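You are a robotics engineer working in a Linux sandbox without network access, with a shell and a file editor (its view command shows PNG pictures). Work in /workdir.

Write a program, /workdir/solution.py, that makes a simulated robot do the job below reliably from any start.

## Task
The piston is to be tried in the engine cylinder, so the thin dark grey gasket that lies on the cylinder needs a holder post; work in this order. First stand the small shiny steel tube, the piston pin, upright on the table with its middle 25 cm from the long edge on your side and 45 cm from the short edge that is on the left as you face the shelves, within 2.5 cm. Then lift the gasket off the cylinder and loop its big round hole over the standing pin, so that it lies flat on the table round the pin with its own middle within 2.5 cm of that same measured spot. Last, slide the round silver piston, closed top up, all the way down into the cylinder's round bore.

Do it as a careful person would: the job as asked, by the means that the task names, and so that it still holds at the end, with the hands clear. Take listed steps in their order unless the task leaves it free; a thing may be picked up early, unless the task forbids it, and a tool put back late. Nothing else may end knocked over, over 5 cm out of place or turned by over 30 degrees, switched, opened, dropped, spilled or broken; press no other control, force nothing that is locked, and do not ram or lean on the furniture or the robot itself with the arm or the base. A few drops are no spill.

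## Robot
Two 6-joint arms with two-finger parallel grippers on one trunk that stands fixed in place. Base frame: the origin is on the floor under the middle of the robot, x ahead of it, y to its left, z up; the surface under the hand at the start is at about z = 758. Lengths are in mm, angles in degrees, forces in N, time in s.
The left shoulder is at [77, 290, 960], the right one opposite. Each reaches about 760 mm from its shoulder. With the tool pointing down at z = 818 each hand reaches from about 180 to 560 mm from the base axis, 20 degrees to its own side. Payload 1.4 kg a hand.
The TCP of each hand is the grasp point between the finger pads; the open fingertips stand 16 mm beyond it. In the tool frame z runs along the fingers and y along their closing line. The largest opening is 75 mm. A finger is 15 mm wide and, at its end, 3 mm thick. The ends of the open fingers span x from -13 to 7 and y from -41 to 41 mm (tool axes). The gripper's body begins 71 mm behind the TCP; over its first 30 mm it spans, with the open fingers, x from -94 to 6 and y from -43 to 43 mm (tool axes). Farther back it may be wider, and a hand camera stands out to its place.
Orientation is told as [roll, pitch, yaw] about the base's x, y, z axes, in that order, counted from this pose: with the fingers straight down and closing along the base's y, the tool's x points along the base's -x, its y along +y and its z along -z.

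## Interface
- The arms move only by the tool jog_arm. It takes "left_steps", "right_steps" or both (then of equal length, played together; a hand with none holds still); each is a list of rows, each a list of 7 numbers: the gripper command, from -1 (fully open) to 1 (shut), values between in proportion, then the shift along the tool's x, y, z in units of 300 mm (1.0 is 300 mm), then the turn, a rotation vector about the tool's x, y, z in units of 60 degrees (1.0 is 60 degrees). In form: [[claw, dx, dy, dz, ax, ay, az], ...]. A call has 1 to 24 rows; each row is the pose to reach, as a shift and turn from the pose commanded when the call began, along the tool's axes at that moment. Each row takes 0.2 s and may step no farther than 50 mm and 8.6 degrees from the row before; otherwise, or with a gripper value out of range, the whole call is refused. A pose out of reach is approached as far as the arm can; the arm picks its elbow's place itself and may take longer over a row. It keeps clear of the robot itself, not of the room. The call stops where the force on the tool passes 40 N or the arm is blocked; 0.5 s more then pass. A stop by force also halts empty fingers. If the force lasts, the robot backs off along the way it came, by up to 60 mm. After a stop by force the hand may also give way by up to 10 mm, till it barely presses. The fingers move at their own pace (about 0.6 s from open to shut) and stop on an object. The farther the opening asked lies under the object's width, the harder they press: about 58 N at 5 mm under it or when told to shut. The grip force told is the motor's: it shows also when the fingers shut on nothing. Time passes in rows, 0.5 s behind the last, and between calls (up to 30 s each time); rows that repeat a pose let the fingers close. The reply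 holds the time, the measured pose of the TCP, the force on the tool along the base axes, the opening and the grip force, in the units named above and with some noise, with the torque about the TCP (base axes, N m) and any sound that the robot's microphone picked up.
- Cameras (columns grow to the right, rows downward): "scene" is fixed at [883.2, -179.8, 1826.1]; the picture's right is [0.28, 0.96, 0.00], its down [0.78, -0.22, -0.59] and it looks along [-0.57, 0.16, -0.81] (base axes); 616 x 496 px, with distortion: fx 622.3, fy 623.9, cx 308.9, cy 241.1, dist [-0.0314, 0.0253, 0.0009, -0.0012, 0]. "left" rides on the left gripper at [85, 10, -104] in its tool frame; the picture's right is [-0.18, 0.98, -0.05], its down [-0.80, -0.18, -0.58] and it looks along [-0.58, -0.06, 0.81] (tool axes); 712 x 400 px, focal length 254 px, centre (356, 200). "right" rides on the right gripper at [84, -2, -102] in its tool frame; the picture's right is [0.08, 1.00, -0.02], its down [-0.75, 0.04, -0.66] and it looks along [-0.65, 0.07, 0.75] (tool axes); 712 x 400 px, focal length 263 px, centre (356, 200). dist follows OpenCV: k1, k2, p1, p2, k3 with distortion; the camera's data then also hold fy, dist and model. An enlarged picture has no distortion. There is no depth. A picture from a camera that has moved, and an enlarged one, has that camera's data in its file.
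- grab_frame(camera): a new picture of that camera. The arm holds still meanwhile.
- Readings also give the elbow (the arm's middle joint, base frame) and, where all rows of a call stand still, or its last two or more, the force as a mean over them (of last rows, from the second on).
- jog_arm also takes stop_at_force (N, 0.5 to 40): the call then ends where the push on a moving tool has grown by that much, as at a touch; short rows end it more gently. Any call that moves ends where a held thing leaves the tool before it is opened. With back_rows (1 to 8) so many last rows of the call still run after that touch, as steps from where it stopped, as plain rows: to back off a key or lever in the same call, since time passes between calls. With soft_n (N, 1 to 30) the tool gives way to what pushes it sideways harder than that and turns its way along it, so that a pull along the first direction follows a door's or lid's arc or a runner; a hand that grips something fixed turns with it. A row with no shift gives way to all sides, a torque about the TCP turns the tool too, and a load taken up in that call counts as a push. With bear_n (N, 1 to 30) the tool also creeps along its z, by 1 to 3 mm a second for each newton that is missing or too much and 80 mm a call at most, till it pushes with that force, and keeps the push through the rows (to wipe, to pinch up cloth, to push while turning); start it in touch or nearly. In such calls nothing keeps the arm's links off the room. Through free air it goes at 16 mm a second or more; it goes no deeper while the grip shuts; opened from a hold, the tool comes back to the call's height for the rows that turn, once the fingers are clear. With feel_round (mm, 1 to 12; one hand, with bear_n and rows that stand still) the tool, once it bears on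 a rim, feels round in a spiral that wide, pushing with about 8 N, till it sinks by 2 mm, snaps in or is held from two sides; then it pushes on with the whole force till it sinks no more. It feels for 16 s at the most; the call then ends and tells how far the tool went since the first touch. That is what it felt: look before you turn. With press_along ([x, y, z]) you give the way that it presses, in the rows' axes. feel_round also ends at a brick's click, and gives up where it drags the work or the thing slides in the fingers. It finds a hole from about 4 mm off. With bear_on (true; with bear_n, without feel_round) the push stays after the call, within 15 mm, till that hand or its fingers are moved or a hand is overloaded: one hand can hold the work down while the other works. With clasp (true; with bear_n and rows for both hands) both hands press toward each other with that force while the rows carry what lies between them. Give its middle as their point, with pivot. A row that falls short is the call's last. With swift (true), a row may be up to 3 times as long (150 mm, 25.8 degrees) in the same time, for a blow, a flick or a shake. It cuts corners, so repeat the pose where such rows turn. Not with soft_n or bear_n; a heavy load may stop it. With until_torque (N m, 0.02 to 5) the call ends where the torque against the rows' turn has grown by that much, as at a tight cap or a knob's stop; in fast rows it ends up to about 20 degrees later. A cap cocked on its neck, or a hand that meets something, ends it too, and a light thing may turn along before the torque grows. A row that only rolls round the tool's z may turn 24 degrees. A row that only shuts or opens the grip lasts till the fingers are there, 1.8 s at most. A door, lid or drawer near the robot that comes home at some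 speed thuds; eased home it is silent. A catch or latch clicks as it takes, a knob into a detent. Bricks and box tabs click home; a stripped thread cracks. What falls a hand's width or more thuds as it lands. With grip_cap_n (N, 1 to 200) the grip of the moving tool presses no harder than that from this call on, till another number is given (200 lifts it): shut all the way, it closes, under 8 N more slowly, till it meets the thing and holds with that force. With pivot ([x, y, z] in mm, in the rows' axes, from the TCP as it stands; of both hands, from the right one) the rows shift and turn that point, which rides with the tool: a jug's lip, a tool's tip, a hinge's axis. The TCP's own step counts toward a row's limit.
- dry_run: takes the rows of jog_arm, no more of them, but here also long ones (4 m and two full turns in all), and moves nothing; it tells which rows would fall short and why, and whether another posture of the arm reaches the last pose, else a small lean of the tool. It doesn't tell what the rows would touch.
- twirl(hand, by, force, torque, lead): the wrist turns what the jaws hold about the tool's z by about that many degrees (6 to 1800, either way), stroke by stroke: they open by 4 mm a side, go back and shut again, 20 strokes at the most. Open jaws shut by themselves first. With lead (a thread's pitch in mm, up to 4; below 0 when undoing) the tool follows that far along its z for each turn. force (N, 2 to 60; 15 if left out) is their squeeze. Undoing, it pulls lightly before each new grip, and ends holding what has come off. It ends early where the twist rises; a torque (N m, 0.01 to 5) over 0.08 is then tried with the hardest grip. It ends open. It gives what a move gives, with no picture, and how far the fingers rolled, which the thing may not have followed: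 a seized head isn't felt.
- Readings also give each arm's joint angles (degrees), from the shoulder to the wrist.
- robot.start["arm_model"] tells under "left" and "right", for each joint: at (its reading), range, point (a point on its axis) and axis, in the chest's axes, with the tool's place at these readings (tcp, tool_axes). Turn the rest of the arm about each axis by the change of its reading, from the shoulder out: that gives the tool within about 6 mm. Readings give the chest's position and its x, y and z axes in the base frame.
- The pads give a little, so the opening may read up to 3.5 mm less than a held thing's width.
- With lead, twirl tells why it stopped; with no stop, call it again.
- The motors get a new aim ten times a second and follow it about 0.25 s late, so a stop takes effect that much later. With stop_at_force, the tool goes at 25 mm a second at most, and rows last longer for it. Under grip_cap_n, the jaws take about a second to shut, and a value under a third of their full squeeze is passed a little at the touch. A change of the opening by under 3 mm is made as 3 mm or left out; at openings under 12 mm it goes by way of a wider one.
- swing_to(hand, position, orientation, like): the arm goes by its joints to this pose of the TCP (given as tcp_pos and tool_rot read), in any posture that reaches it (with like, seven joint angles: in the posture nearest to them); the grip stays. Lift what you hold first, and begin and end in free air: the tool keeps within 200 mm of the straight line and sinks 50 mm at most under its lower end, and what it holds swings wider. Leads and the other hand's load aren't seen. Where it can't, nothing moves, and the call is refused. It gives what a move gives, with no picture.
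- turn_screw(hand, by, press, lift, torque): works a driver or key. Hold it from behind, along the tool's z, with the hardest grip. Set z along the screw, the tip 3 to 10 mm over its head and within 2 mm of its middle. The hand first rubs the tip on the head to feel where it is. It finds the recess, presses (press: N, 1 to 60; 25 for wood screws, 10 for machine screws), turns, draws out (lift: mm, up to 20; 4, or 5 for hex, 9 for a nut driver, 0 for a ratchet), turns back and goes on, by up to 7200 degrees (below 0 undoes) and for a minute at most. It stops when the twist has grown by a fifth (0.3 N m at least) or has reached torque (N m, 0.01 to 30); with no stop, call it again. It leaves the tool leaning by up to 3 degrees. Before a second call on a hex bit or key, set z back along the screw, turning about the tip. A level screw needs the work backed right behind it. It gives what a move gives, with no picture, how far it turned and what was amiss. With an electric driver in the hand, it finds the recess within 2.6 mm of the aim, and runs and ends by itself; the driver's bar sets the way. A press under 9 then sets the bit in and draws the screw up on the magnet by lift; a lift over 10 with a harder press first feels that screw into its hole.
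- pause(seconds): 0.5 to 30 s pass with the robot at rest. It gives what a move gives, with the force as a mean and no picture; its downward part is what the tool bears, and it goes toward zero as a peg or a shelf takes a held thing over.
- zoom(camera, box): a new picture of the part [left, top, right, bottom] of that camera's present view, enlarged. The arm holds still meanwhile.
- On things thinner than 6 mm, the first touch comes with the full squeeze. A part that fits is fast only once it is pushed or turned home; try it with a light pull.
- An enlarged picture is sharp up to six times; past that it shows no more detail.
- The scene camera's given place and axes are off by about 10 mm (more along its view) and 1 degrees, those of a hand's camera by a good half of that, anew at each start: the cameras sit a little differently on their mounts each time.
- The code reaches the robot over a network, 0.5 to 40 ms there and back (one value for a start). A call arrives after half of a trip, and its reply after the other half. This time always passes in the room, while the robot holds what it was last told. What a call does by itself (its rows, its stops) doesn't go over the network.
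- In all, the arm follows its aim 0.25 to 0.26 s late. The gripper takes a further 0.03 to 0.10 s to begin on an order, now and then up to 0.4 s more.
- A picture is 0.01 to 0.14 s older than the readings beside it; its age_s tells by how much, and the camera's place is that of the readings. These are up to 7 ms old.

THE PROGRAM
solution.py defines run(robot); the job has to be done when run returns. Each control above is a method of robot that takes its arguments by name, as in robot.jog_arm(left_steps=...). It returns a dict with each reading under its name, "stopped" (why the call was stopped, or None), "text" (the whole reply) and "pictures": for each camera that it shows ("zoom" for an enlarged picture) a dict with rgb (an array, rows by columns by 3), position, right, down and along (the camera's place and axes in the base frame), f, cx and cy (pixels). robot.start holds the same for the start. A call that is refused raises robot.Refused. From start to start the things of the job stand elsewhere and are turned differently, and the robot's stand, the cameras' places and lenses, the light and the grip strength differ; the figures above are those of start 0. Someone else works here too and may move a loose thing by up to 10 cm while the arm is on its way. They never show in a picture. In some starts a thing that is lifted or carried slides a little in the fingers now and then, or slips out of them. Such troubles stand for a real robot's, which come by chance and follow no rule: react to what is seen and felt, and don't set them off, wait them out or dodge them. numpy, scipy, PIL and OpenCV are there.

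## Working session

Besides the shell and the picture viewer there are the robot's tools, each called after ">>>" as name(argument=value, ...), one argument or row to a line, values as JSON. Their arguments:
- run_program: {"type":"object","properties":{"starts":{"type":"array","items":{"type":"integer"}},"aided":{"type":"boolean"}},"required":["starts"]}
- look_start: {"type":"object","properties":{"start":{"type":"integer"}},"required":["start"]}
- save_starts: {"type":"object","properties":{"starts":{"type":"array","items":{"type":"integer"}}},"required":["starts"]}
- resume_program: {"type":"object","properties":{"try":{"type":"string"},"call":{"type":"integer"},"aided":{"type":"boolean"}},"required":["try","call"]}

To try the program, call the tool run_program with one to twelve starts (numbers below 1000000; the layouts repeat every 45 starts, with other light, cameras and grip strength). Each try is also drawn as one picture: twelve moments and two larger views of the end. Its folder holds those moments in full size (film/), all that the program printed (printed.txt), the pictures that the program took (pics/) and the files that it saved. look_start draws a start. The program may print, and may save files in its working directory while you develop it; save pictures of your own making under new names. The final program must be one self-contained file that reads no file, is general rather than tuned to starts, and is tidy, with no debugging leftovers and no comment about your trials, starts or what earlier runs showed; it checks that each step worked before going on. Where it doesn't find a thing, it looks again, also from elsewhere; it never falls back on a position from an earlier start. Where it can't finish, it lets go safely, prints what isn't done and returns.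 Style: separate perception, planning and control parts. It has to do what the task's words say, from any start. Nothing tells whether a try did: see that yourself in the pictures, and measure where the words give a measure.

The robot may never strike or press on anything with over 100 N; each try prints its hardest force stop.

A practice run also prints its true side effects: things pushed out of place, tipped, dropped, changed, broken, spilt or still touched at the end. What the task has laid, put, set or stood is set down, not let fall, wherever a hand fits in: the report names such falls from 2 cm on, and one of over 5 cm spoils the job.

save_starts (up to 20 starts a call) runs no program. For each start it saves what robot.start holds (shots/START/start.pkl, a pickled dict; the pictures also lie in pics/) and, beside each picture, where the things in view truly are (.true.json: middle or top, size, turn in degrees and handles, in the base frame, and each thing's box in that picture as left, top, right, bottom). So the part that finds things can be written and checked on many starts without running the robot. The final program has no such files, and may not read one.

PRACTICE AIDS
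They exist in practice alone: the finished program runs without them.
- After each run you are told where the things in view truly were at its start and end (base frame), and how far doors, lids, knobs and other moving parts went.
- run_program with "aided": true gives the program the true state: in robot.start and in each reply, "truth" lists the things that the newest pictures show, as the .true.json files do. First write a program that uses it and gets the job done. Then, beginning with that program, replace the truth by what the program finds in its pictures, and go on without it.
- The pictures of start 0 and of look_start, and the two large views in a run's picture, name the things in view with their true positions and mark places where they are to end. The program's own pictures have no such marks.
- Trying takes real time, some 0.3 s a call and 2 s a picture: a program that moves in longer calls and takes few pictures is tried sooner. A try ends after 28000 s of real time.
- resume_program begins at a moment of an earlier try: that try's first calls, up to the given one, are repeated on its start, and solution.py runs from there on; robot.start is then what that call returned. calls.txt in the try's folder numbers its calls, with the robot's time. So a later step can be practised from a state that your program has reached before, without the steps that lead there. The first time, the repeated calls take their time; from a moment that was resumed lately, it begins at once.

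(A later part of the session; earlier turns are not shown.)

```bash
cd /workdir && cat src/00_head.py && cat src/55_bench.py
```

```text
"""Stand the piston pin on a measured spot, loop the gasket over it, put the piston in the bore.

The file has five parts: geometry, perception, planning, control and the job itself.
Lengths are in mm and angles in degrees; poses are 4 x 4 matrices. The world frame is the
robot's base frame as the cameras find it, with the table's top level at z = TABLE_Z.
"""
import contextlib
import copy
import functools
import itertools
from dataclasses import dataclass, replace

import cv2
import numpy as np
from scipy.spatial.transform import Rotation

TABLE_Z = 760.0
SPOT_FROM_LONG_EDGE = 250.0
SPOT_FROM_SHORT_EDGE = 450.0
SPOT_TOLERANCE = 25.0

HANDS = ("left", "right")
MAX_OPENING = 75.0
EX, EY, EZ = np.eye(3)
TOOL_DOWN = np.diag([-1.0, 1.0, -1.0])


class Setback(Exception):
    """A step did not go as planned; the job looks afresh and decides what to do next."""


# ======================================================================================
# Geometry
# ======================================================================================

def turn(vector):
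    """Rotation matrix of a rotation vector."""
    return cv2.Rodrigues(np.radians(np.asarray(vector, float)))[0]


def turn_vector(rotation):
    return np.degrees(Rotation.from_matrix(rotation).as_rotvec())


def pose(position=(0, 0, 0), rotation=np.eye(3)):
    result = np.eye(4)
    result[:3, :3], result[:3, 3] = rotation, position
    return result


def inverse(frame):
    return pose(-frame[:3, :3].T @ frame[:3, 3], frame[:3, :3].T)


def carry(frame, points):
    """Points given in a frame, expressed in that frame's parent."""
    return np.asarray(points, float) @ frame[:3, :3].T + frame[:3, 3]


def shifted(frame, shift):
    return pose(frame[:3, 3] + shift, frame[:3, :3])


def nudged(frame, change):
    """The frame shifted by change[:3] and turned about its own origin by change[3:]."""
    return pose(frame[:3, 3] + change[:3], turn(change[3:]) @ frame[:3, :3])


def difference(goal, frame):
    """The change that nudges the frame onto the goal."""
    return np.r_[goal[:3, 3] - frame[:3, 3], turn_vector(goal[:3, :3] @ frame[:3, :3].T)]


def attitude(yaw, lean=0.0, side=0.0):
    """Tool rotation: heading yaw, fingers swung ahead of straight down by lean, aside by side."""
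    return turn(yaw * EZ) @ turn(-lean * EY) @ turn(side * EX) @ TOOL_DOWN


def length(vectors):
    return np.linalg.norm(vectors, axis=-1)


def unit(vectors):
    return vectors / np.maximum(length(vectors), 1e-9)[..., None]


def heading(vector):
    return np.degrees(np.arctan2(vector[1], vector[0]))


def level(yaw):
    """Level unit vectors with these headings."""
    angle = np.radians(yaw)
    return np.stack([np.cos(angle), np.sin(angle), np.zeros_like(angle)], -1)


def wrapped(angle):
    return (angle + 180.0) % 360.0 - 180.0


def angle_between(a, b):
    return np.degrees(np.arccos(np.clip(unit(a) @ unit(b), -1.0, 1.0)))


def box_distance(points, low, high):
    """Distance of points from an upright box; negative inside."""
    beyond = np.maximum(low - points, points - high)
    return length(np.maximum(beyond, 0)) + np.minimum(beyond.max(-1), 0)


class Linkage:
    """An arm's nominal kinematics, as its motors read them."""

    JOINTS = [0, 1, 3, 4, 5, 6]
    STRAIGHTEST_ELBOW = 22.0

    def __init__(self, start, hand):
        model, chest = start["arm_model"][hand], np.array(start["chest position"])
        self.home = np.array(model["at"])[self.JOINTS]
        self.points = np.array(model["point"])[self.JOINTS] + chest
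        self.axes = unit(np.array(model["axis"])[self.JOINTS])
        tool_axes = Rotation.from_matrix(np.array(model["tool_axes"]).T).as_matrix()
        self.tool = pose(chest + model["tcp"], tool_axes)
        self.low, self.high = (np.array(model["range"])[self.JOINTS] + [3.0, -3.0]).T
        self.low[2] = self.STRAIGHTEST_ELBOW

    def chain(self, joints):
        """The tool's pose, and a point on and the direction of each joint's axis."""
        rotation, shift = np.eye(3), np.zeros(3)
        points, axes = np.empty((6, 3)), np.empty((6, 3))
        for i, angle in enumerate(joints - self.home):
            points[i], axes[i] = rotation @ self.points[i] + shift, rotation @ self.axes[i]
            rotation = rotation @ turn(angle * self.axes[i])
            shift = points[i] - rotation @ self.points[i]
        return pose(shift, rotation) @ self.tool, points, axes

    def forward(self, joints):
        return self.chain(joints)[0]

    def solve(self, goal, seed, chain=None, slack=0.0, stray=0.2):
        """Joint angles at which this chain, or the one given, has the tool at the goal; or None.

        Slack widens the joints' ranges; the tool's rotation may stray from the goal's that far.
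        """
        low, high, lever = self.low - slack, self.high + slack, np.r_[1.0, 1.0, 1.0, 0.4, 0.4, 0.4]
        joints = np.clip(seed, low, high)
        for _ in range(25):
            tool, points, axes = (chain or self.chain)(joints)
            error = difference(goal, tool)
            slope, free = joint_slopes(tool[:3, 3], points, axes) * lever[:, None], np.ones(6)
            for _ in range(2):
                slope = slope * free
                step = np.linalg.solve(slope.T @ slope + 1e-4 * np.eye(6), slope.T @ (error * lever))
                free = np.where(step > 0, joints < high, joints > low)
            step *= 25.0 / max(np.abs(step).max(), 25.0)
            before, joints = joints, np.clip(joints + step, low, high)
            if np.abs(joints - before).max() < 0.01:
                break
        return joints if length(error[:3]) < 1.0 and length(error[3:]) < stray else None

    def room(self, joints):
        """How far the nearest joint is from the end of its range."""
        return min((joints - self.low).min(), (self.high - joints).min())


def joint_slopes(position, points, axes):
    """Shift and turn of a point on the hand per degree of each joint."""
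    return np.vstack([np.radians(np.cross(axes, position - points)).T, axes.T])


# ======================================================================================
# The bench: what is where
# ======================================================================================

TOUR = {"left": [(330, 250, 980, 0, 0, 0), (400, 400, 1000, 35, 5, 0), (380, 420, 980, 85, 0, 0),
                 (400, 230, 960, 55, 5, -15), (560, 250, 930, 10, 25, 0),
                 (600, 100, 940, -25, 40, 0), (450, 80, 930, -10, 10, -15),
                 (360, 40, 940, -80, 5, 0), (330, 120, 920, -30, -10, 0)],
        "right": [(330, -180, 980, 0, 0, 0), (330, -80, 920, -15, -8, 0), (400, -20, 940, 20, 5, 15),
                  (380, -100, 970, 85, 0, 0), (450, -70, 940, 70, 15, -10),
                  (580, -80, 940, 25, 35, 0), (500, -180, 930, 5, 15, -10)]}
PARKING = {"left": pose((230, 480, 1020), attitude(45, 10)),
           "right": pose((230, -480, 1020), attitude(-45, 10))}
WORK_AREA = (120, -400), (820, 480)
PLAUSIBLE, CONVINCING = 0.4, 0.6


def around(place, radius):
    return place[:2] - radius, place[:2] + radius


class Bench:
    """Knows where things are, moves the hands among them, and looks again when in doubt."""

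    def __init__(self, robot):
        self.arms = [Arm(robot, hand) for hand in HANDS]
        self.cameras = Cameras(robot, self.arms)
        self.things, self.corner = {}, None
        self.measured, self.handled, self.missing = set(), set(), set()
        self.tours = 0

    @property
    def surveyed(self):
        return self.corner is not None and len(self.things) == 4

    @property
    def spot(self):
        return carry(self.corner, (SPOT_FROM_SHORT_EDGE, SPOT_FROM_LONG_EDGE, 0))

    @property
    def rests(self):
        """The heights of the table and of the cylinder's deck."""
        return TABLE_Z, TABLE_Z + self.things[CYLINDER].height

    def all_but(self, *shapes):
        return [thing for shape, thing in self.things.items() if shape not in shapes]

    def park(self, arm):
        if length(arm.position - PARKING[arm.hand][:3, 3]) > 60:
            arm.follow(route(arm, PARKING[arm.hand], self.all_but()))

    def go(self, arm, goal):
        for other in self.arms:
            if other is not arm:
                self.park(other)
        arm.follow(route(arm, goal, self.all_but(arm.load and arm.load.shape)))

    def tour(self):
        """Wide views of the table from many places, which differ from tour to tour."""
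        views, aside = [], 25 * bool(self.tours) * level(140.0 * self.tours)
        self.tours += 1
        for arm in self.arms:
            for *place, yaw, lean, side in TOUR[arm.hand]:
                outward = level(bearing(arm, place + aside) - 90)
                goals = (pose(place + aside, turn(tip * outward) @ attitude(yaw, lean, side))
                         for tip in range(0, 32, 4))
                goal = next((goal for goal in goals if reach(arm, goal) is not None), None)
                if goal is not None:
                    with contextlib.suppress(Setback):
                        self.go(arm, goal)
                        views.append(self.cameras.look(arm))
                        self.cameras.survey.add(views[-1], rough=True)
        self.cameras.survey.polish()
        return views

    def survey(self):
        """Calibrate the hands, and find the table's corner and the things."""
        for arm in self.arms:
            self.cameras.find_fingers(arm)
        views = self.tour()
        if self.corner is None:
            self.corner = find_table_corner(views)
        for shape in (PIN, PISTON, GASKET):
            for thing in self.candidates(shape, views, WORK_AREA)[:1]:
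                self.note(thing)
        if not self.surveyed:
            raise Setback("the table's edges and the parts do not all show")

    def note(self, thing):
        """Keep a thing's place. Till the gasket is handled, it also tells the cylinder's."""
        self.things[thing.shape] = thing
        if (thing.shape is GASKET and GASKET not in self.handled and not thing.on_table
                and PISTON in self.things):
            deck = shifted(thing.frame, -thing.height * EZ)
            self.things[CYLINDER] = Thing(CYLINDER, deck, self.things[PISTON].scale)
        return thing

    def seen(self, shape):
        """The thing, provided that the last search for it has found it."""
        if shape in self.missing:
            raise Setback(f"the {shape.name} is not to be found")
        return self.things[shape]

    def at_rest(self, thing):
        """The thing level on the table or on the deck, if it is nearly so."""
        for z in self.rests:
            if thing.tilt < 8 and abs(thing.foot[2] - z) < 8:
                return thing.levelled.moved(pose((z + thing.height - thing.top[2]) * EZ))
        return thing

    def candidates(self, shape, views, region):
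        """What looks like this shape in the views, the likeliest first."""
        if shape in self.measured:
            known = self.things[shape]
            found = [replace(thing, stretch=known.stretch) for z in self.rests
                     for thing in search(shape, views, region, [(z + known.height, [known.scale])])]
            found += search_fallen(known, views, region) if shape in self.handled else []
        else:
            levels = usual_levels(shape, CYLINDER.height * (shape is GASKET))
            found = search(shape, views, region, levels)
        return strongest_apart([thing for thing in found if thing.support > PLAUSIBLE], 4)

    def look_closely(self, thing):
        """Wide views and close-ups of a thing from two sides."""
        place, wide, close = thing.skin.mean(0) + thing.height / 2 * thing.axis, [], []
        for swing in (35, -35):
            arm, goal = viewpoint(self.arms, place, self.all_but(), swing)
            self.go(arm, goal)
            wide.append(self.cameras.look(arm))
            self.cameras.survey.add(wide[-1], rough=False)
            close.append(self.cameras.close_up(arm, thing.skin))
            close[-1].station = wide[-1].station
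        return wide, close

    def measure(self, thing, views):
        """The thing fitted to close-ups; level unless it clearly fits better tilted."""
        thing, new_pin = self.at_rest(thing), thing.shape is PIN and PIN not in self.measured
        guesses = [thing] + [scan(thing, view, 12) for view in views]
        found = best_supported(rated(fit(guess, views, shift=(5, 5, 2), size=0.04 * new_pin), views)
                               for guess in guesses)
        tilted = rated(fit(found, views, 5.0, shift=(5, 5, 5), tilt=6), views)
        dbg('MEASURE', thing.shape.name, found.top, found.top - thing.top, found.yaw, found.scale, found.support, faintest_circle(found, views), 'tilted', tilted.tilt, tilted.support)  #DBG
        if new_pin:
            return replace(found, stretch=(found.top[2] - TABLE_Z) / found.height)
        return tilted if tilted.support > found.support + 0.15 * thing.level else found

    def inspect(self, thing):
        """The thing as close looks show it, or None if they do not; and their wide views."""
        wide, close = self.look_closely(thing)
        if thing.shape is PISTON and in_bore(thing, self.things[CYLINDER]):
            cylinder = self.measure(self.things[CYLINDER], close)
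            found = piston_in_bore(thing, cylinder, close)
            dbg('BORE', found.foot - cylinder.foot, found.tilt, found.support)  #DBG
            if found.support > CONVINCING:
                self.note(cylinder)
                return found, wide
        found = self.measure(thing, close)
        if found.support < CONVINCING or found.level and faintest_circle(found, close) < 0.3:
            return None, wide
        return with_tongues(found, close) if found.shape is PISTON and found.level else found, wide

    def find(self, shape):
        """Look where the thing was last seen, then round about, then over the whole table."""
        def first_confirmed(views, region):
            inspected = (self.inspect(guess)[0] for guess in self.candidates(shape, views, region))
            return next(filter(None, inspected), None)

        self.missing.add(shape)
        found, views = self.inspect(self.things[shape])
        found = (found or first_confirmed(views, around(self.things[shape].top, 190))
                 or first_confirmed(self.tour(), WORK_AREA))
        if found:
            self.missing.remove(shape)
            self.measured.add(shape)
            self.note(found)
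        return found

    def free_places(self, thing):
        """Bare places on the table, off the spot and easy to reach; the nearest to the thing first."""
        places = [place for place in self.cameras.survey.bare_places(60)
                  if carry(inverse(self.corner), place)[:2].min() > 70
                  and length(place - self.spot) > 170
                  and all(other.distance(place) > 85 for other in self.all_but(thing.shape))
                  and any(240 < length((place - arm.linkage.points[0])[:2]) < 420 for arm in self.arms)]
        return sorted(places, key=lambda place: length(place - thing.top))[:24:4]

    def glance(self, arm, thing):
        """The thing as one close look from where the hand is shows it."""
        view = self.cameras.close_up(arm, thing.skin)
        if arm.load:
            view.hide(arm.held.skin, 6)
        found = refit(thing, view, (3, 3, 1.5), spin=4)
        dbg('GLANCE', thing.shape.name, found.top, found.top - thing.top, found.yaw, found.support)  #DBG
        if found.support < CONVINCING:
            raise Setback(f"the {thing.shape.name} is not where it was")
        return self.note(found)

    def check_hold(self, arm):
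        """Look how the load sits in the fingers; returns the view."""
        view = self.cameras.close_up(arm, arm.held.skin)
        held = refit(arm.held, view, (3, 3, 3), spin=10)
        tilted = refit(held, view, (6, 6, 6), tilt=6, spin=10)
        if max(held.support, tilted.support) < 0.7:
            tilted = refit(arm.held, view, (9, 9, 9), tilt=22, spin=22, starts=150)
        dbg('HOLD', held.shape.name, held.top - arm.held.top, held.yaw - arm.held.yaw, held.support, 'tilted', tilted.top - arm.held.top, (tilted.axis - held.axis)[:2] * 57.3, tilted.support)  #DBG
        if tilted.support > held.support + (-0.05 if held.shape is PISTON else 0.08):
            held = tilted
        if held.support > 0.5:
            arm.load = held.moved(inverse(arm.pose))
        return view
```

```bash
cd /workdir && cat src/40_plan.py
```

```text
# ======================================================================================
# Planning
# ======================================================================================

PLATFORM = (-150, -440, 0), (145, 440, TABLE_Z + 85)
PAD_END = np.array([1.0, 0.0, 15.0])
FINGERTIP = np.array([5.0, 0.0, 16.0])
FINGER_ROOM = 20.0
IN_SIGHT = np.array([20.0, 0.0, 100.0])
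LEANS = (0, 10, 20, 25, 30, 35, 38, 40, 45, 50, 53, 56, 58, 60, 62, 63, 64, 65, 66)
ANY_LEAN = (15, 0, 30, -15, 45, -30, -45, 52, 60, -60, -90, -75, 75, 90, -105, -120, -135)
SWINGS = (0, 20, -20, 40, -40, 60, -60, 85, -85, 105, -105)
STANCES = sorted(itertools.product(LEANS, SWINGS), key=lambda pair: pair[0] + abs(pair[1]))
EASY_ELBOW = 50.0


def tool_at(tool_point, place, rotation):
    """The tool pose with this rotation that has a point of the tool at a place."""
    return pose(place - rotation @ tool_point, rotation)


def way_out(tool):
    """The most upward direction in which open fingers slide off what is between them."""
    return unit(EZ - tool[2, 1] * tool[:3, 1])


def fingertips(tool, opening=0.0):
    return carry(tool, np.vstack(gripper_hulls(opening)[:2]))


def hand_balls(opening, load=None):
    """Balls (x, y, z, radius) in the tool frame that enclose the hand and what it holds."""
    pairs = np.array([pair for hull in gripper_hulls(opening)
                      for pair in itertools.combinations(hull, 2)])
    points = np.unique(np.vstack(np.linspace(pairs[:, 0], pairs[:, 1], 4)).round(1), axis=0)
    points = np.vstack([points, load.skin]) if load else points
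    stalk = np.linspace((70, 0, -124, 9), (-44, 0, -160, 9), 8)
    camera = list(itertools.product((70, 90), (-8, 8), [-124], [15]))
    wrist = [(-44, 0, -140, 45), (-44, 0, -210, 55), (-115, 0, -190, 45)]
    return np.vstack([np.c_[points, np.zeros(len(points))], stalk, camera, wrist])


def clearance(tool, balls, obstacles, table=True):
    """The least gap between the hand's balls and the obstacles, the platform and the table."""
    centres = carry(tool, balls[:, :3])
    gaps = [thing.distance(centres) for thing in obstacles] + [box_distance(centres, *PLATFORM)]
    return (np.min(gaps + [centres[:, 2] - TABLE_Z] * table, 0) - balls[:, 3]).min()


def stands_free(thing, obstacles):
    return all(other.distance(thing.skin).min() > 5 for other in obstacles)


def bearing(arm, place):
    return heading(place - arm.linkage.points[0])


def reach(arm, tool):
    """Joint angles for a tool pose, with room to spare in every joint, or None."""
    return arm.true.solve(tool, arm.linkage.home)


def nearest_first(arms, place):
    return sorted(arms, key=lambda arm: length((place - arm.linkage.points[0])[:2]))


def ease(arm, tool, balls, obstacles, rise):
    """From 0 (impossible) to 1, how much room the hand and its joints have as it comes down.

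    The fingertips may touch the table, the cylinder and the gasket, but nothing that topples.
    """
    toppling = [thing for thing in obstacles if thing.shape.barrel]
    if clearance(tool, balls, toppling, table=False) < 7 or clearance(tool, balls, obstacles) < -1:
        return 0.0
    room = min(1.0, (clearance(tool, balls[balls[:, 2] < -20], obstacles) + 7) / 17)
    for back in (rise, 0):
        joints = reach(arm, shifted(tool, back * way_out(tool))) if room > 0.4 else None
        if joints is None:
            return 0.0
        room = min(room, joints[2] / EASY_ELBOW, 0.5 + arm.linkage.room(joints) / 16)
    return room


def easiest(options):
    """Of pairs of ease and choice, the first that is quite easy, or else the easiest."""
    best = 0.0, None
    for option in options:
        best = max(best, option, key=lambda pair: pair[0])
        if best[0] >= 1:
            break
    return best


def viewpoint(arms, place, obstacles, swing):
    """An arm and a tool pose from which its camera sees a place from close by."""
    for back, arm, lean, share in itertools.product((0, 40, 90, 160), nearest_first(arms, place),
                                                    range(0, 51, 10), (1.0, 0.5)):
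        yaw = bearing(arm, place) + share * swing
        tool = tool_at(IN_SIGHT, place - back * level(yaw) + back / 2 * EZ, attitude(yaw, lean))
        if (clearance(tool, hand_balls(arm.opening), obstacles) > 25
                and reach(arm, tool) is not None):
            return arm, tool
    raise Setback("no hand gets near enough to look")


def route(arm, goal, obstacles, gap=15.0, stride=22.0):
    """Joint angles that lead up, across and down to the goal, no higher than need be."""
    start, balls, joints = arm.pose, hand_balls(arm.opening, arm.load), reach(arm, goal)
    if joints is None:
        raise Setback(f"the {arm.hand} arm cannot reach there")
    for z in min(start[2, 3], goal[2, 3]) + np.arange(0, 260, 20):
        first, last = (shifted(end, max(z - end[2, 3], 0) * EZ) for end in (start, goal))
        if min(clearance(end, balls, obstacles) for end in (first, last)) < gap:
            continue
        up = arm.line(start, arm.joints, first, stride, stray=25)
        down = arm.line(goal, joints, last, stride, stray=25)
        if up and down:
            count = int(np.abs(down[-1] - up[-1]).max() * 8 / stride) + 2
            for across in (arm.line(first, up[-1], last, stride, stray=25),
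                           list(np.linspace(up[-1], down[-1], count))):
                if across and all(clearance(arm.true.tool(passing), balls, obstacles) > gap - 1
                                  for passing in across):
                    return up + across + down[-2::-1] + [joints]
    raise Setback(f"the {arm.hand} arm finds no free way")


@dataclass
class Grip:
    """A way to hold a thing: the tool's pose in the thing's frame, and the width it closes on."""

    arm: object
    tool: np.ndarray
    width: float = 0.0
    opening: float = 0.0
    squeeze: float = 200.0

    def on(self, thing, back=0.0):
        tool = thing.frame @ self.tool
        return shifted(tool, back * way_out(tool))


def stances(arms, thing):
    """Arms, leans and tool rotations with the closing line square to the thing's axis."""
    arms, way = nearest_first(arms, thing.top), heading(thing.axis)
    if thing.level:
        for (lean, swing), arm in itertools.product(STANCES, arms):
            yield arm, lean, attitude(bearing(arm, thing.top) + swing, lean)
    else:
        for swing, lean, about, arm in itertools.product(SWINGS[:9], ANY_LEAN, (0, 180), arms):
            yield arm, lean, turn(thing.tilt * level(way + 90)) @ attitude(way + about + swing, lean)


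def pin_grips(arms, pin):
    """Grips on the pin. At the end of the reach, only the pads' ends hold its top."""
    for arm, lean, rotation in stances(arms, pin):
        depth = np.interp(lean, (40, 60, 66), (24, 8, 5))
        inset = np.interp(lean, (0, 40, 58, 64), (0, 5, 5, 0))
        tool = tool_at(PAD_END - inset * EZ, pin.top - depth * pin.axis, rotation)
        yield Grip(arm, inverse(pin.frame) @ tool, 2 * pin.radius, 45, 30)


def piston_grips(arms, piston):
    """Grips on the piston's upper end. It swivels least if they are deep and over its tongues."""
    upper = piston.flipped if piston.upside_down else piston
    for depth, over_tongues in ((21, True), (21, False), (12, True), (12, False)):
        for arm, lean, rotation in stances(arms, upper):
            tool = tool_at(PAD_END, upper.top - (depth - abs(lean) / 20) * upper.axis, rotation)
            if (abs(rotation[:, 1] @ piston.along(EX)) > 0.85) == over_tongues:
                yield Grip(arm, inverse(piston.frame) @ tool, 2 * piston.radius, MAX_OPENING)


def gasket_grips(arms, gasket, walls=GASKET_WALLS):
    """Grips across a wall of the gasket's ring, one finger in the hole and one outside.

    On the table only the very ends of the fingers hold it, so they have to stand square.
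    """
    point, leans = ((1, 0, 15), [0]) if gasket.on_table else ((-3, 0, 9), LEANS + (-15, -30, -45))
    for lean, wall, side, arm in itertools.product(leans, walls, (90, -90), arms):
        width = gasket.scale * GASKET_WALLS[wall]
        place = (gasket.radius + width / 2 - 0.5) * level(wall)
        yield Grip(arm, tool_at(point, place, attitude(wall + side, lean)), width, width + 15, 25)


def touches(arms, thing, places):
    """Poses of the shut fingertips on a thing, upright enough for the rubber pads to touch."""
    for place in places:
        for arm, lean, rotation in stances(arms, thing):
            if lean <= 40:
                yield Grip(arm, inverse(thing.frame) @ tool_at(FINGERTIP, place, rotation))


def sliding_touches(arms, gasket, way, over):
    """Touches on the gasket's ring for sliding it this way, those that stay over a place first."""
    places = gasket.at(42 * level(np.array([0, 25, -25, 75, -75, 105, -105, 160, -160])))
    return touches(arms, gasket, sorted(places, key=lambda p: length([p - over, p + way - over]).max())[:3])


def overhang(gasket, cylinder, wall):
    """The shift that leaves a finger's room between this wall of the gasket and the cylinder."""
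    outward = level(gasket.yaw + wall)
    beyond = ((cylinder.skin - cylinder.top) @ outward).max() + FINGER_ROOM - gasket.radius
    return (cylinder.top + beyond * outward - gasket.top) * [1, 1, 0]


def turned(grip, target, pivot, swings=SWINGS):
    """The target turned about an upright through the pivot, the handiest for the arm first."""
    ahead = bearing(grip.arm, pivot) + 90 - heading(grip.on(target)[:3, 1])
    return [target.moved(pose(pivot, turn((ahead + swing) * EZ)) @ pose(-pivot)) for swing in swings]


def upright_at(places, obstacles, offset=0.0):
    """A source of targets for transfers: the thing `offset` from a place, turned any free way."""
    def targets(grip, thing):
        for place in places:
            standing = replace(thing, frame=pose(place + (offset, 0, thing.height)))
            yield from (each for each in turned(grip, standing, place) if stands_free(each, obstacles))

    return targets


def lying_at(places, obstacles):
    """A source of targets: a barrel on its side, across the arm, which can then right it."""
    def targets(grip, thing):
        _, closing, pointing = grip.on(thing)[:3, :3].T
        roll = min((turn(angle * closing) for angle in range(-120, 121, 3)),
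                   key=lambda rotation: rotation[2] @ pointing + 9 * abs(rotation[2] @ thing.axis))
        for place in places:
            lying = replace(thing, frame=tool_at(-thing.height / 2 * EZ, place + thing.radius * EZ,
                                                 roll @ thing.frame[:3, :3]))
            yield from (each for each in turned(grip, lying, place, (85, -85))
                        if stands_free(each, obstacles))

    return targets


def transfers(thing, grips, targets, obstacles, rise=45.0):
    """For each grip that can take the thing: its ease, and the thing, the grip and the best target."""
    for grip in grips:
        balls = hand_balls(grip.opening)

        def putting(target):
            sunk = max(TABLE_Z - fingertips(grip.on(target))[:, 2].min(), 0)
            return ease(grip.arm, grip.on(target, sunk), balls, obstacles, rise - sunk), target

        taking = ease(grip.arm, grip.on(thing), balls, obstacles, 45.0)
        if taking:
            room, target = easiest(map(putting, targets(grip, thing)))
            yield min(taking, room), (thing, grip, target)


def best_transfer(name, options):
    room, choice = easiest(options)
    if not room:
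        raise Setback(f"no arm can move the {name}")
    dbg('PLAN', name, choice[1].arm.hand, 'room', room, 'lean', np.degrees(np.arctan2(-choice[1].tool[2, 0], -choice[1].tool[2, 2])), 'swing', *(wrapped(heading(choice[1].on(t)[:3, 1]) - 90 - bearing(choice[1].arm, t.top)) for t in choice[::2]))  #DBG
    return choice


class Entry:
    """Tool poses and pushes that work a held piston into a bore hardly wider than itself.

    The piston is tilted so that one tongue of its skirt dips into the bore while the other rests
    on the deck. The first leans on the bore's wall, which centres the piston, and twisting to and
    fro keeps it from sticking. It is then rolled upright, and a slight wobble walks it down.
    """

    TILT, SHORT, TWIST = 7.0, 4.5, 4.0
    LEANING, RESTING, BEARING = 1.2, 1.5, 4.0

    def __init__(self, arm, cylinder, aside=0.0):
        self.arm, self.mouth = arm, cylinder.top

        def room(way):
            joints = reach(arm, self.tool(9, way, self.TILT))
            return -1 if joints is None else arm.linkage.room(joints)

        self.way = max(arm.held.yaw + aside + np.array([0, 180]), key=room)

    @property
    def depth(self):
        return self.mouth[2] - self.arm.held.foot[2]

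    @property
    def finger_room(self):
        return fingertips(self.arm.pose)[:, 2].min() - self.mouth[2]

    @property
    def tilt(self):
        return np.degrees(self.arm.held.axis @ level(self.way))

    def resting_depth(self, tilt):
        """How deep the foot's middle is when the corners of the raised tongue are on the deck."""
        return self.arm.load.radius * np.cos(np.radians(TONGUE_ANGLE)) * np.radians(tilt)

    def tool(self, height, way=0.0, tilt=0.0, twist=0.0):
        """The tool pose with the piston's foot this high over the mouth, tilted toward `way`."""
        upright = turn(np.degrees(np.cross(self.arm.held.axis, EZ))) @ self.arm.pose[:3, :3]
        rotation = turn(tilt * level(way + 90)) @ turn(twist * EZ) @ upright
        return tool_at(self.arm.load.foot, self.mouth + height * EZ, rotation)

    def hovering(self, height):
        return shifted(self.tool(height, self.way, self.TILT), -self.SHORT * level(self.way))

    def dipping(self):
        low = -self.resting_depth(self.TILT)
        return ([(self.hovering(height), 0 * EZ) for height in np.linspace(7, low, 6)]
                + [(self.hovering(low - 1), -self.RESTING * EZ)] * 2)

    def take_touch(self):
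        """Correct the mouth's height by where the dipped piston has come to rest."""
        self.mouth = self.mouth + np.clip(self.resting_depth(self.TILT) - self.depth, -4, 4) * EZ

    def rolling(self, final_tilt):
        """Lean on the wall and twist, while the tilt goes from what it is to the final one."""
        push = self.LEANING * level(self.way) - self.RESTING * EZ
        twists = self.TWIST * np.sin(np.radians(45 * np.arange(17)))
        return [(self.tool(-max(self.resting_depth(tilt), 1), self.way, tilt, twist), push)
                for tilt, twist in zip(np.linspace(self.tilt, final_tilt, 17), twists)]

    def wobbling(self, width, downward=1):
        """One round of the wobble, bearing down or, with downward = -1, pulling up."""
        return [(self.tool(-self.depth - downward * angle / 100, self.way + angle, width * (angle < 360)),
                 0.4 * level(self.way + angle) - max(downward, 0) * self.BEARING * EZ)
                for angle in range(0, 361, 20)]
```

```bash
cd /workdir && cat src/50_control.py && cat src/60_job.py
```

```text
# ======================================================================================
# Control
# ======================================================================================

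class Arm:
    """Moves one hand to true poses.

    Each joint is a spring with friction between its aim and its angle. So an aim leads its joint
    by the friction's lag in the direction of travel, and by what a load or a push takes.
    """

    FRICTION_LAG = np.array([0.14, 0.6, 0.42, 0.24, 0.3, 0.28])
    STIFFNESS = np.radians([80e3, 80e3, 80e3, 10e3, 10e3, 10e3])

    def __init__(self, robot, hand):
        self.robot, self.hand = robot, hand
        self.linkage = Linkage(robot.start, hand)
        self.true = TrueArm(self.linkage, robot.start["pictures"][hand])
        self.joints = self.aim = self.linkage.home
        self.play, self.strain = np.zeros((2, 6))
        self.opening = self.asked_opening = MAX_OPENING
        self.load = None

    @property
    def pose(self):
        return self.true.tool(self.joints, self.play)

    @property
    def position(self):
        return self.pose[:3, 3]

    @property
    def posture(self):
        return Posture(self.joints, self.play, self.opening)

    @property
    def holds(self):
        """Whether the load is still between the fingers."""
        return self.load is not None and self.opening > 5

    @property
    def held(self):
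        """The load, which is kept in the tool frame, as it is in the world."""
        return self.load.moved(self.pose)

    @property
    def work_point(self):
        """The point in the tool frame that is steered and that pushes."""
        return self.load.foot if self.load else PAD_END

    def placing(self, target, above):
        """The tool pose that has the load this far above the target."""
        return shifted(target.frame @ inverse(self.load.frame), above * EZ)

    def play_rows(self, aims, **options):
        """Command a run of joint aims, a row or more to each, and take in the readings."""
        aims = [aim for start, end in zip([self.aim] + aims, aims) for aim in self.split(start, end)]
        for first in range(0, len(aims), 24):
            batch = aims[first:first + 24]
            origin = inverse(self.linkage.forward(self.aim))
            claw = 1 - 2 * self.asked_opening / MAX_OPENING
            steps = [origin @ self.linkage.forward(aim) for aim in batch]
            rows = [np.r_[claw, s[:3, 3] / 300, turn_vector(s[:3, :3]) / 60].tolist() for s in steps]
            try:
                reply = self.robot.jog_arm(**{self.hand + "_steps": rows}, **options)
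            except self.robot.Refused as refusal:
                raise Setback(f"a move was refused ({refusal})") from refusal
            self.take_readings(reply, batch)
            if reply["stopped"]:
                self.regain_aim()
                raise Setback(f"the {self.hand} arm stopped ({reply['stopped']})")

    def regain_aim(self):
        """A stopped call leaves the aim unknown: set it anew to where the arm is."""
        tool = self.linkage.forward(self.joints)
        angles = Rotation.from_matrix(tool[:3, :3] @ TOOL_DOWN).as_euler("xyz", degrees=True)
        self.aim, self.strain = self.joints, np.zeros(6)
        with contextlib.suppress(self.robot.Refused):
            reply = self.robot.swing_to(hand=self.hand, position=tool[:3, 3].tolist(),
                                        orientation=angles.tolist(),
                                        like=np.insert(self.joints, 2, 0).tolist())
            self.take_readings(reply, [self.aim])

    def split(self, start, end):
        """The aims that lead from one to the next in steps that a row can take."""
        change = difference(self.linkage.forward(end), self.linkage.forward(start))
        count = int(np.ceil(max(length(change[:3]) / 46, length(change[3:]) / 8, 1)))
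        return np.linspace(start, end, count + 1)[1:]

    def take_readings(self, reply, aims):
        rotation = Rotation.from_euler("xyz", reply[self.hand + "_tool_rot"], degrees=True)
        read = pose(reply[self.hand + "_tcp_pos"], rotation.as_matrix() @ TOOL_DOWN)
        told = np.array(reply[self.hand + "_joint angles"])[Linkage.JOINTS]
        joints = self.linkage.solve(read, told, slack=20.0)
        joints = told if joints is None else joints
        lag, passing = self.FRICTION_LAG, self.joints
        load_lead = self.lead_for(joints)
        for aim in np.array(aims[:-1]).reshape(-1, 6) - load_lead:
            following = np.clip(passing, aim - lag, aim + lag)
            self.play = np.clip(self.play + passing - following, -TrueArm.PLAY, TrueArm.PLAY)
            passing = following
        self.play = np.clip(self.play + passing - joints, -TrueArm.PLAY, TrueArm.PLAY)
        self.joints, self.aim = joints, aims[-1]
        self.opening = reply[self.hand + "_width"]
        dbg('  ', self.hand[0], reply['time'], carry(self.pose, self.work_point), 'lead', self.aim - joints, 'F', np.array(reply[self.hand + "_ft_force"]), 'w', self.opening, reply[self.hand + '_gripper_force'], reply['stopped'] or '')  #DBG

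    def lead_for(self, joints, push=0.0):
        """How far the aims must lead the joints to bear the load and to push with a force (N)."""
        tool, points, axes = self.linkage.chain(joints)
        force = push + (self.load.weight if self.load else 0.0) * EZ
        return np.cross(axes, carry(tool, self.work_point) - points) @ force / self.STIFFNESS

    def line(self, start, seed, goal, stride, stray):
        """Joint angles along a straight line, one set to a row; None if it leaves the reach."""
        change, path = difference(goal, start), [seed]
        count = int(np.ceil(max(length(change[:3]) / stride, length(change[3:]) * 4 / stride, 1)))
        for i in range(count):
            waypoint = nudged(start, change * (i + 1) / count)
            path.append(self.true.solve(waypoint, path[-1], self.play, slack=2.0, stray=stray))
            if path[-1] is None:
                return None
        return path[1:]

    def follow(self, path, push=0.0, keep_lead=False):
        """Go through the joint angles. With keep_lead, the lead that is unaccounted for stays."""
        extra = keep_lead * (self.aim - self.joints - self.strain - self.lead_for(self.joints))
        aims = []
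        pushes = np.broadcast_to(push, (len(path), 3))
        for before, joints, push in zip([self.joints] + path, path, pushes):
            share = np.clip(np.abs(joints - before) / 0.15, 0, 1) ** 2
            sliding = 0.85 * self.FRICTION_LAG * np.sign(joints - before)
            self.strain = self.strain + share * (sliding - self.strain)
            aims.append(joints + self.strain + self.lead_for(joints, push) + extra)
        self.play_rows(aims + aims[-1:] * 2)

    def move(self, goal, stride=10.0, push=0.0, keep_lead=False, stray=1.0):
        """Go straight to the goal. At the end of the reach, the tool may tip by `stray`."""
        path = self.line(self.pose, self.joints, goal, stride, stray)
        if path is None:
            raise Setback(f"the {self.hand} arm cannot reach along its way")
        self.follow(path, push, keep_lead)

    def trace(self, course):
        """Go through pairs of tool pose and push."""
        path = [self.joints]
        for goal, _ in course:
            path.append(self.true.solve(goal, path[-1], self.play, slack=2.0, stray=3.0))
            if path[-1] is None:
                raise Setback(f"the {self.hand} arm cannot reach along its way")
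        self.follow(path[1:], [push for _, push in course])

    def rise(self, height, stride=8.0):
        self.move(shifted(self.pose, height * EZ), stride, stray=20.0)

    def press(self, push=0.0):
        """Stay in place and ease the push up, or down, to this force."""
        self.strain = np.zeros(6)
        self.play_rows(list(np.linspace(self.aim, self.joints + self.lead_for(self.joints, push), 5)))

    def miss(self, goal):
        return carry(goal, self.work_point) - carry(self.pose, self.work_point)

    def settle(self, goal, within=0.6):
        """Go to the goal. The wrist, which sticks the least, takes out the last level error."""
        self.move(goal, 6.0)
        for _ in range(3):
            if length(self.miss(goal)) > 3:
                self.move(goal, 4.0, keep_lead=True)
        for _ in range(6):
            miss = self.miss(goal)[:2]
            dbg('     miss', self.miss(goal), difference(goal, self.pose)[3:])  #DBG
            if length(miss) < within:
                break
            tool, points, axes = self.linkage.chain(self.joints)
            slopes = joint_slopes(carry(tool, self.work_point), points, axes)[:2, 3:5]
            step = np.r_[0, 0, 0, np.linalg.solve(slopes.T @ slopes + 0.3 * np.eye(2),
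                                                  slopes.T @ miss), 0]
            resting = self.joints + self.lead_for(self.joints)
            way = np.sign(step) * (np.abs(step) > 0.08)
            self.strain = way * np.maximum(way * (self.aim - resting), 0.6 * self.FRICTION_LAG)
            self.play_rows([resting + self.strain + 0.8 * step] * 2)

    def lower(self, goal, step=3.0):
        """Go down to the goal by steps. True if the hand is held up before it gets there."""
        shortfall = 0.0
        for _ in range(40):
            left = -self.miss(goal)[2]
            if left < 1 or shortfall > 3.5:
                break
            next_left = max(left - step, 0)
            self.move(shifted(goal, next_left * EZ), 3.0, keep_lead=True)
            behind = -self.miss(goal)[2] - next_left
            shortfall = shortfall + behind if behind > 0.6 * (left - next_left) else 0.0
        return shortfall > 3.5

    def set_opening(self, opening, squeeze=200.0):
        self.asked_opening = float(np.clip(opening, 0, MAX_OPENING))
        self.play_rows([self.aim] * 3, grip_cap_n=squeeze)


class Cameras:
    """Takes pictures with the hands' cameras and gives them their true poses."""

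    def __init__(self, robot, arms):
        self.robot = robot
        self.survey = Survey({arm.hand: arm.true for arm in arms})

    def view(self, arm, picture):
        station = Station(arm.hand, picture, arm.posture)
        self.survey.place(station)
        view = View(station, picture)
        for hull in gripper_hulls(arm.opening):
            view.hide(carry(station.pose @ arm.true.tool_in_camera, hull), 3)
        return view

    def find_fingers(self, arm):
        picture = self.robot.start["pictures"][arm.hand]
        view = View(Station(arm.hand, picture), picture)
        arm.true.tool_in_camera = find_fingers(view, arm.true.stated_mount)

    def look(self, arm):
        return self.view(arm, self.robot.grab_frame(camera=arm.hand)["pictures"][arm.hand])

    def close_up(self, arm, points, margin=15.0):
        """An enlarged picture of the points, as far as they are in view."""
        wide = self.robot.start["pictures"][arm.hand]
        size = np.array(wide["rgb"].shape[1::-1])
        local = carry(inverse(arm.true.camera(arm.posture)), points)
        depth = np.maximum(local[:, 2:], 20) / wide["f"]
        low = ((local[:, :2] - margin) / depth).min(0) + (wide["cx"], wide["cy"])
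        high = ((local[:, :2] + margin) / depth).max(0) + (wide["cx"], wide["cy"])
        half = size / 2 * np.clip(((high - low) / size).max(), 1 / 5, 1)
        middle = np.clip((low + high) / 2, half, size - half)
        box = np.r_[middle - half, middle + half].round().astype(int).tolist()
        return self.view(arm, self.robot.zoom(camera=arm.hand, box=box)["pictures"]["zoom"])


# ======================================================================================
# The job
# ======================================================================================

class Handler:
    """Picks things up, puts them down and slides them, checking each move by sight and touch."""

    def __init__(self, bench):
        self.bench = bench
        self.refuge = None
        self.pinches = 0

    def approach(self, grip, thing, within):
        """Bring the fingers to just above the thing, looking again on the way."""
        bench, arm, outward = self.bench, grip.arm, way_out(grip.on(thing))
        near = thing.skin if thing.shape.barrel else carry(thing.frame, [grip.tool[:3, 3] * [1, 1, 0]])
        depth = (near @ outward).max() - (fingertips(grip.on(thing)) @ outward).min()
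        arm.set_opening(grip.opening)
        bench.go(arm, grip.on(thing, depth + 20))
        thing = bench.glance(arm, thing)
        arm.settle(grip.on(thing, depth + 5), within)
        bench.handled.add(thing.shape)
        return thing

    def pick_up(self, thing, grip, refuge):
        """Take the thing; should anything go wrong, it will be put down at the refuge."""
        arm, name, self.refuge = grip.arm, thing.shape.name, refuge
        thing = self.approach(grip, thing, np.clip((grip.opening - grip.width) / 8, 0.5, 1.5))
        if thing.shape is GASKET and thing.on_table:
            self.pinches += 1
            roll = turn((-1, 0, 1)[self.pinches % 3] * EX)
            arm.move(grip.on(thing, -3) @ pose(rotation=roll), 3.0)
            arm.press(-5 * EZ)
        else:
            arm.move(grip.on(thing), 6.0)
            if arm.miss(grip.on(thing))[2] < -1.5:
                arm.lower(grip.on(thing))
            if arm.miss(grip.on(thing))[2] < -4.5:
                raise Setback(f"the fingers do not get round the {name}")
        arm.set_opening(0, grip.squeeze)
        if abs(arm.opening - grip.width + 1) > 4.5:
            raise Setback(f"the fingers have not closed on the {name}")
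        aside = carry(inverse(arm.pose) @ grip.on(thing), PAD_END)[1]
        arm.load = thing.moved(pose(-aside * EY) @ inverse(arm.pose))
        arm.rise(20, 4.0)
        self.bench.check_hold(arm)

    def put_down(self, arm, target):
        """Carry the load over the target and lower it till it rests there."""
        clear = 18 + PIN.height * 1.1 * (target.shape is GASKET)
        self.bench.go(arm, arm.placing(target, clear))
        self.bench.check_hold(arm)
        lowest = min(fingertips(arm.placing(target, 0))[:, 2].min() - TABLE_Z, 0)
        arm.settle(arm.placing(target, 7 - lowest), 2.0)
        arm.lower(arm.placing(target, -10), 2.5)
        self.let_go(arm, max(clear, 50))
        self.bench.note(target)

    def transfer(self, name, options):
        thing, grip, target = best_transfer(name, options)
        self.pick_up(thing, grip, target)
        self.put_down(grip.arm, target)

    def stand(self, thing, places):
        """Stand the pin or the piston at one of the places, or else lay it where that is easier."""
        bench, others = self.bench, self.bench.all_but(thing.shape)
        grips = pin_grips if thing.shape is PIN else piston_grips
        ends = [thing, thing.flipped] if thing.shape is PIN and not thing.level else [thing]

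        def options(targets):
            return (option for end in ends
                    for option in transfers(end, grips(bench.arms, end), targets, others))

        righting = easiest(options(upright_at(places, others)))
        if righting[0] or thing.level:
            self.transfer(thing.shape.name, [righting])
        else:
            self.transfer(thing.shape.name, options(lying_at(bench.free_places(thing), others)))

    def set_aside(self, thing):
        places = self.bench.free_places(thing)
        if thing.shape is GASKET:
            self.transfer_gasket(upright_at(places, self.bench.all_but(GASKET), -GASKET_MIDDLE[0]))
        else:
            self.stand(thing, places)

    def let_go(self, arm, rise):
        """Ease the strain, open the fingers a little and draw them away upward."""
        wider = 26 if arm.load and arm.load.shape is PIN else 12
        if arm.load:
            self.bench.note(arm.held)
        arm.load = None
        arm.press(0.0)
        arm.set_opening(arm.opening + wider)
        arm.rise(rise)

    def free_hands(self):
        """Put down what is still held, and bring the fingers clear."""
        for arm in self.bench.arms:
            with contextlib.suppress(Setback):
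                if arm.holds:
                    self.put_down(arm, self.refuge)
            with contextlib.suppress(Setback):
                if arm.holds:
                    arm.lower(shifted(arm.pose, (TABLE_Z - 5 - arm.held.bottom) * EZ))
            if arm.load and not arm.holds:
                self.bench.note(arm.held.moved(pose((TABLE_Z - arm.held.bottom) * EZ)))
                arm.load = None
            with contextlib.suppress(Setback):
                if arm.load or arm.position[2] < TABLE_Z + 160:
                    self.let_go(arm, 50)

    def transfer_gasket(self, targets):
        """Slide the gasket to where the fingers can take it, if need be, and carry it to a target."""
        bench = self.bench
        gasket, cylinder, walls = bench.things[GASKET], bench.things[CYLINDER], GASKET_WALLS

        def options(walls, way=np.zeros(3)):
            slid = bench.things[GASKET].moved(pose(way))
            return transfers(slid, gasket_grips(bench.arms, slid, walls), targets,
                             bench.all_but(GASKET), 70)

        def merit(walls, way):
            room, choice = easiest(options(walls, way))
            return room and 300 + 50 * room - angle_between(choice[1].tool[:3, 2], -EZ) - length(way)

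        if gasket.level and not gasket.on_table:
            wall = max((180, 135, -135), key=lambda wall: merit([wall], overhang(gasket, cylinder, wall)))
            walls = [wall]
            for slides in itertools.count():
                way = overhang(bench.things[GASKET], bench.things[CYLINDER], wall)
                dbg('SLIDE', wall, way)  #DBG
                if way @ level(bench.things[GASKET].yaw + wall) < 6:
                    break
                if slides == 3:
                    raise Setback("the gasket does not slide")
                self.slide_gasket(way, cylinder.at(GASKET_MIDDLE))
        elif gasket.on_table and not easiest(options(walls))[0]:
            ways = [span * level(yaw) for span in (40, 80, 130) for yaw in range(0, 360, 30)]
            ways = [way for way in ways if all(stands_free(gasket.moved(pose(part)), bench.all_but(GASKET))
                                               for part in np.linspace(way / 4, way, 4))]
            way = max(ways, key=lambda way: merit(walls, way) or -way[0], default=-40 * EX)
            self.slide_gasket(way, gasket.top + 3 * way)
        self.transfer("gasket", options(walls))

    def slide_gasket(self, way, over):
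        """Press the shut fingertips on the gasket and draw it along."""
        bench, gasket = self.bench, self.bench.things[GASKET]
        options = transfers(gasket, sliding_touches(bench.arms, gasket, way, over),
                            lambda *_: [gasket.moved(pose(way))], bench.all_but(GASKET), 25)
        touch = best_transfer("gasket", options)[1]
        arm = touch.arm
        gasket = self.approach(touch, gasket, 2.0)
        arm.move(touch.on(gasket, -4), 3.0)
        start = arm.pose
        arm.press(-6 * EZ)
        push, goal = -6 * EZ, shifted(arm.pose, 1.1 * way)
        for _ in range(6):
            arm.move(goal, 3.0, push, stray=5)
            miss = arm.miss(goal) * [1, 1, 0]
            if length(miss) < 3 or arm.miss(goal)[2] > 6:
                break
            push = push + 0.13 * miss
        moved = -arm.miss(start) * [1, 1, 0]
        arm.press(-3 * EZ)
        arm.press(0.0)
        arm.move(shifted(start, moved + 25 * EZ), stray=10)
        view = bench.cameras.close_up(arm, bench.note(gasket.moved(pose(0.9 * moved))).skin)
        found = search(GASKET, [view], around(gasket.top + moved / 2, 60 + length(way) / 2),
                       [(gasket.top[2], [gasket.scale])])
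        dbg('SLID', [(t.top - gasket.top, t.support) for t in found[:1]])  #DBG
        if not found or found[0].support < PLAUSIBLE:
            raise Setback("the gasket is out of sight")
        bench.note(found[0])

    def work_piston_in(self, arm, aside):
        """One try at the bore. If it fails, the piston is held just above it again."""
        bench = self.bench
        arm.settle(Entry(arm, bench.things[CYLINDER]).tool(11), 2.5)
        view = bench.check_hold(arm)
        arm.load = with_tongues(arm.held, [view]).moved(inverse(arm.pose))
        entry = Entry(arm, bench.glance(arm, bench.things[CYLINDER]), aside)
        say = lambda t: dbg('ENTRY', t, (arm.held.foot - entry.mouth) @ turn(entry.way * EZ), entry.tilt, wrapped(entry.way))  #DBG
        arm.settle(entry.hovering(9), 1.5)
        arm.trace(entry.dipping())
        say('dip')  #DBG
        entry.take_touch()
        arm.trace(entry.rolling(entry.TILT - 2))
        say('lean')  #DBG
        for _ in range(3):
            arm.trace(entry.rolling(-1))
            bench.check_hold(arm)
            say('roll')  #DBG
            if entry.depth > 3.5 or entry.tilt < 0.5:
                break
        stalls = 0
        while entry.depth > 1.5 and entry.finger_room > 3 and stalls < 3:
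            before = entry.depth
            arm.trace(entry.wobbling(1.5 + stalls / 2))
            if entry.depth < before + 1:
                stalls += 1
                bench.check_hold(arm)
            say('wobble')  #DBG
        arm.press(0.0)
        if entry.depth > PAST_TONGUES:
            return True
        for _ in range(3):
            if entry.depth > 1.5:
                arm.trace(entry.wobbling(1.5, downward=-1))
        arm.move(entry.tool(11), 4.0, stray=10)
        return False

    def push_piston_home(self, piston):
        """Press on the middle of a piston that has stuck on its way down."""
        bench = self.bench
        below_deck = bench.things[CYLINDER].top[2] - piston.top[2]
        piston = piston.levelled
        sunk = piston.moved(pose(min(below_deck - 8, -5) * EZ))
        options = transfers(piston, touches(bench.arms, piston, [piston.top]), lambda *_: [sunk],
                            bench.all_but(PISTON, CYLINDER))
        touch = best_transfer("piston", options)[1]
        arm, above = touch.arm, touch.on(piston, max(below_deck, 0) + 20)
        arm.set_opening(0)
        bench.go(arm, above)
        arm.settle(touch.on(piston, 5), 1.5)
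        for force in (4, 8, 16):
            if not arm.lower(touch.on(sunk)):
                break
            arm.press(-force * EZ)
            arm.press(0.0)
        arm.move(above, 6.0, stray=10)


class Job:
    """The three steps, each with its check."""

    ROUNDS, REPEATS = 24, 5

    def __init__(self, robot):
        self.bench = Bench(robot)
        self.handler = Handler(self.bench)
        self.steps = {"stand the pin on the spot": (self.pin_stands, self.stand_pin),
                      "loop the gasket over the pin": (self.gasket_is_looped, self.loop_gasket),
                      "slide the piston into the bore": (self.piston_is_home, self.insert_piston)}
        self.undone = list(self.steps)
        self.gasket_laid = False

    def work(self):
        """Do the first step that is not seen to be done, till all of them are."""
        setbacks = []
        for _ in range(self.ROUNDS):
            try:
                if not self.bench.surveyed:
                    self.bench.survey()
                self.undone = list(self.steps)
                while self.undone and self.steps[self.undone[0]][0]():
                    self.undone.pop(0)
                dbg('UNDONE', self.undone[:1])  #DBG
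                if not self.undone:
                    return
                self.steps[self.undone[0]][1]()
            except Setback as setback:
                print(f"Setback: {setback}.")
                dbg('SETBACK', setback)  #DBG
                self.handler.free_hands()
                setbacks.append(str(setback))
                if setbacks.count(str(setback)) == self.REPEATS:
                    return

    def finish(self):
        self.handler.free_hands()
        for arm in sorted(self.bench.arms, key=lambda arm: -arm.position[2]):
            with contextlib.suppress(Setback):
                self.bench.park(arm)
        print("Not done: " + "; ".join(self.undone) + "." if self.undone else "The job is done.")

    def off_spot(self, place):
        return length((place - self.bench.spot)[:2])

    def pin_stands(self):
        pin = self.bench.find(PIN)
        return pin and pin.on_table and self.off_spot(pin.top) < 0.55 * SPOT_TOLERANCE

    def stand_pin(self):
        bench, self.gasket_laid = self.bench, False
        for shape in (GASKET, PISTON):
            thing = bench.find(shape) if shape in bench.handled else bench.things.get(shape)
            if thing and thing.bottom < TABLE_Z + 30 and thing.distance(bench.spot) < 55:
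                return self.handler.set_aside(thing)
        return self.handler.stand(bench.seen(PIN), [bench.spot])

    def gasket_is_looped(self):
        gasket, pin = self.bench.find(GASKET), self.bench.seen(PIN)
        return (gasket and self.gasket_laid and gasket.on_table
                and length((gasket.top - pin.top)[:2]) < gasket.radius
                and self.off_spot(gasket.at(GASKET_MIDDLE)) < 0.7 * SPOT_TOLERANCE)

    def loop_gasket(self):
        """The pin ends between the middle of the gasket's hole and the middle of its outline."""
        pin = self.bench.seen(PIN)
        self.bench.seen(GASKET)
        self.gasket_laid = False
        place = np.r_[(pin.top + self.bench.spot)[:2] / 2, TABLE_Z]
        self.handler.transfer_gasket(upright_at([place], self.bench.all_but(GASKET),
                                                offset=-0.7 * GASKET_MIDDLE[0]))
        self.gasket_laid = True

    def piston_is_home(self):
        piston, cylinder = self.bench.find(PISTON), self.bench.things[CYLINDER]
        return piston and in_bore(piston, cylinder) and piston.foot[2] < cylinder.foot[2] + 5

    def insert_piston(self):
        bench, handler = self.bench, self.handler
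        piston, cylinder = bench.seen(PISTON), bench.things[CYLINDER]
        if in_bore(piston, cylinder) and piston.foot[2] < cylinder.top[2] - PAST_TONGUES:
            return handler.push_piston_home(piston)
        if not piston.on_table:
            return handler.set_aside(piston)
        bench.find(CYLINDER)
        mouth = bench.seen(CYLINDER).top
        target = replace(piston, frame=pose(mouth + (piston.height - 8) * EZ))
        options = transfers(piston, piston_grips(bench.arms, piston),
                            lambda grip, _: turned(grip, target, mouth), bench.all_but(PISTON), 26)
        _, grip, target = best_transfer("piston", options)
        handler.pick_up(piston, grip, refuge=piston)
        bench.go(grip.arm, grip.arm.placing(target, 26))
        for aside in (0, 0, 0, 90):
            if handler.work_piston_in(grip.arm, aside):
                return handler.let_go(grip.arm, 40)
            if angle_between(grip.arm.load.axis, grip.tool[2, :3]) > 6:
                break
        raise Setback("the piston does not enter the bore")


def run(robot):
    job = Job(robot)
    try:
        job.work()
    finally:
        job.finish()
```

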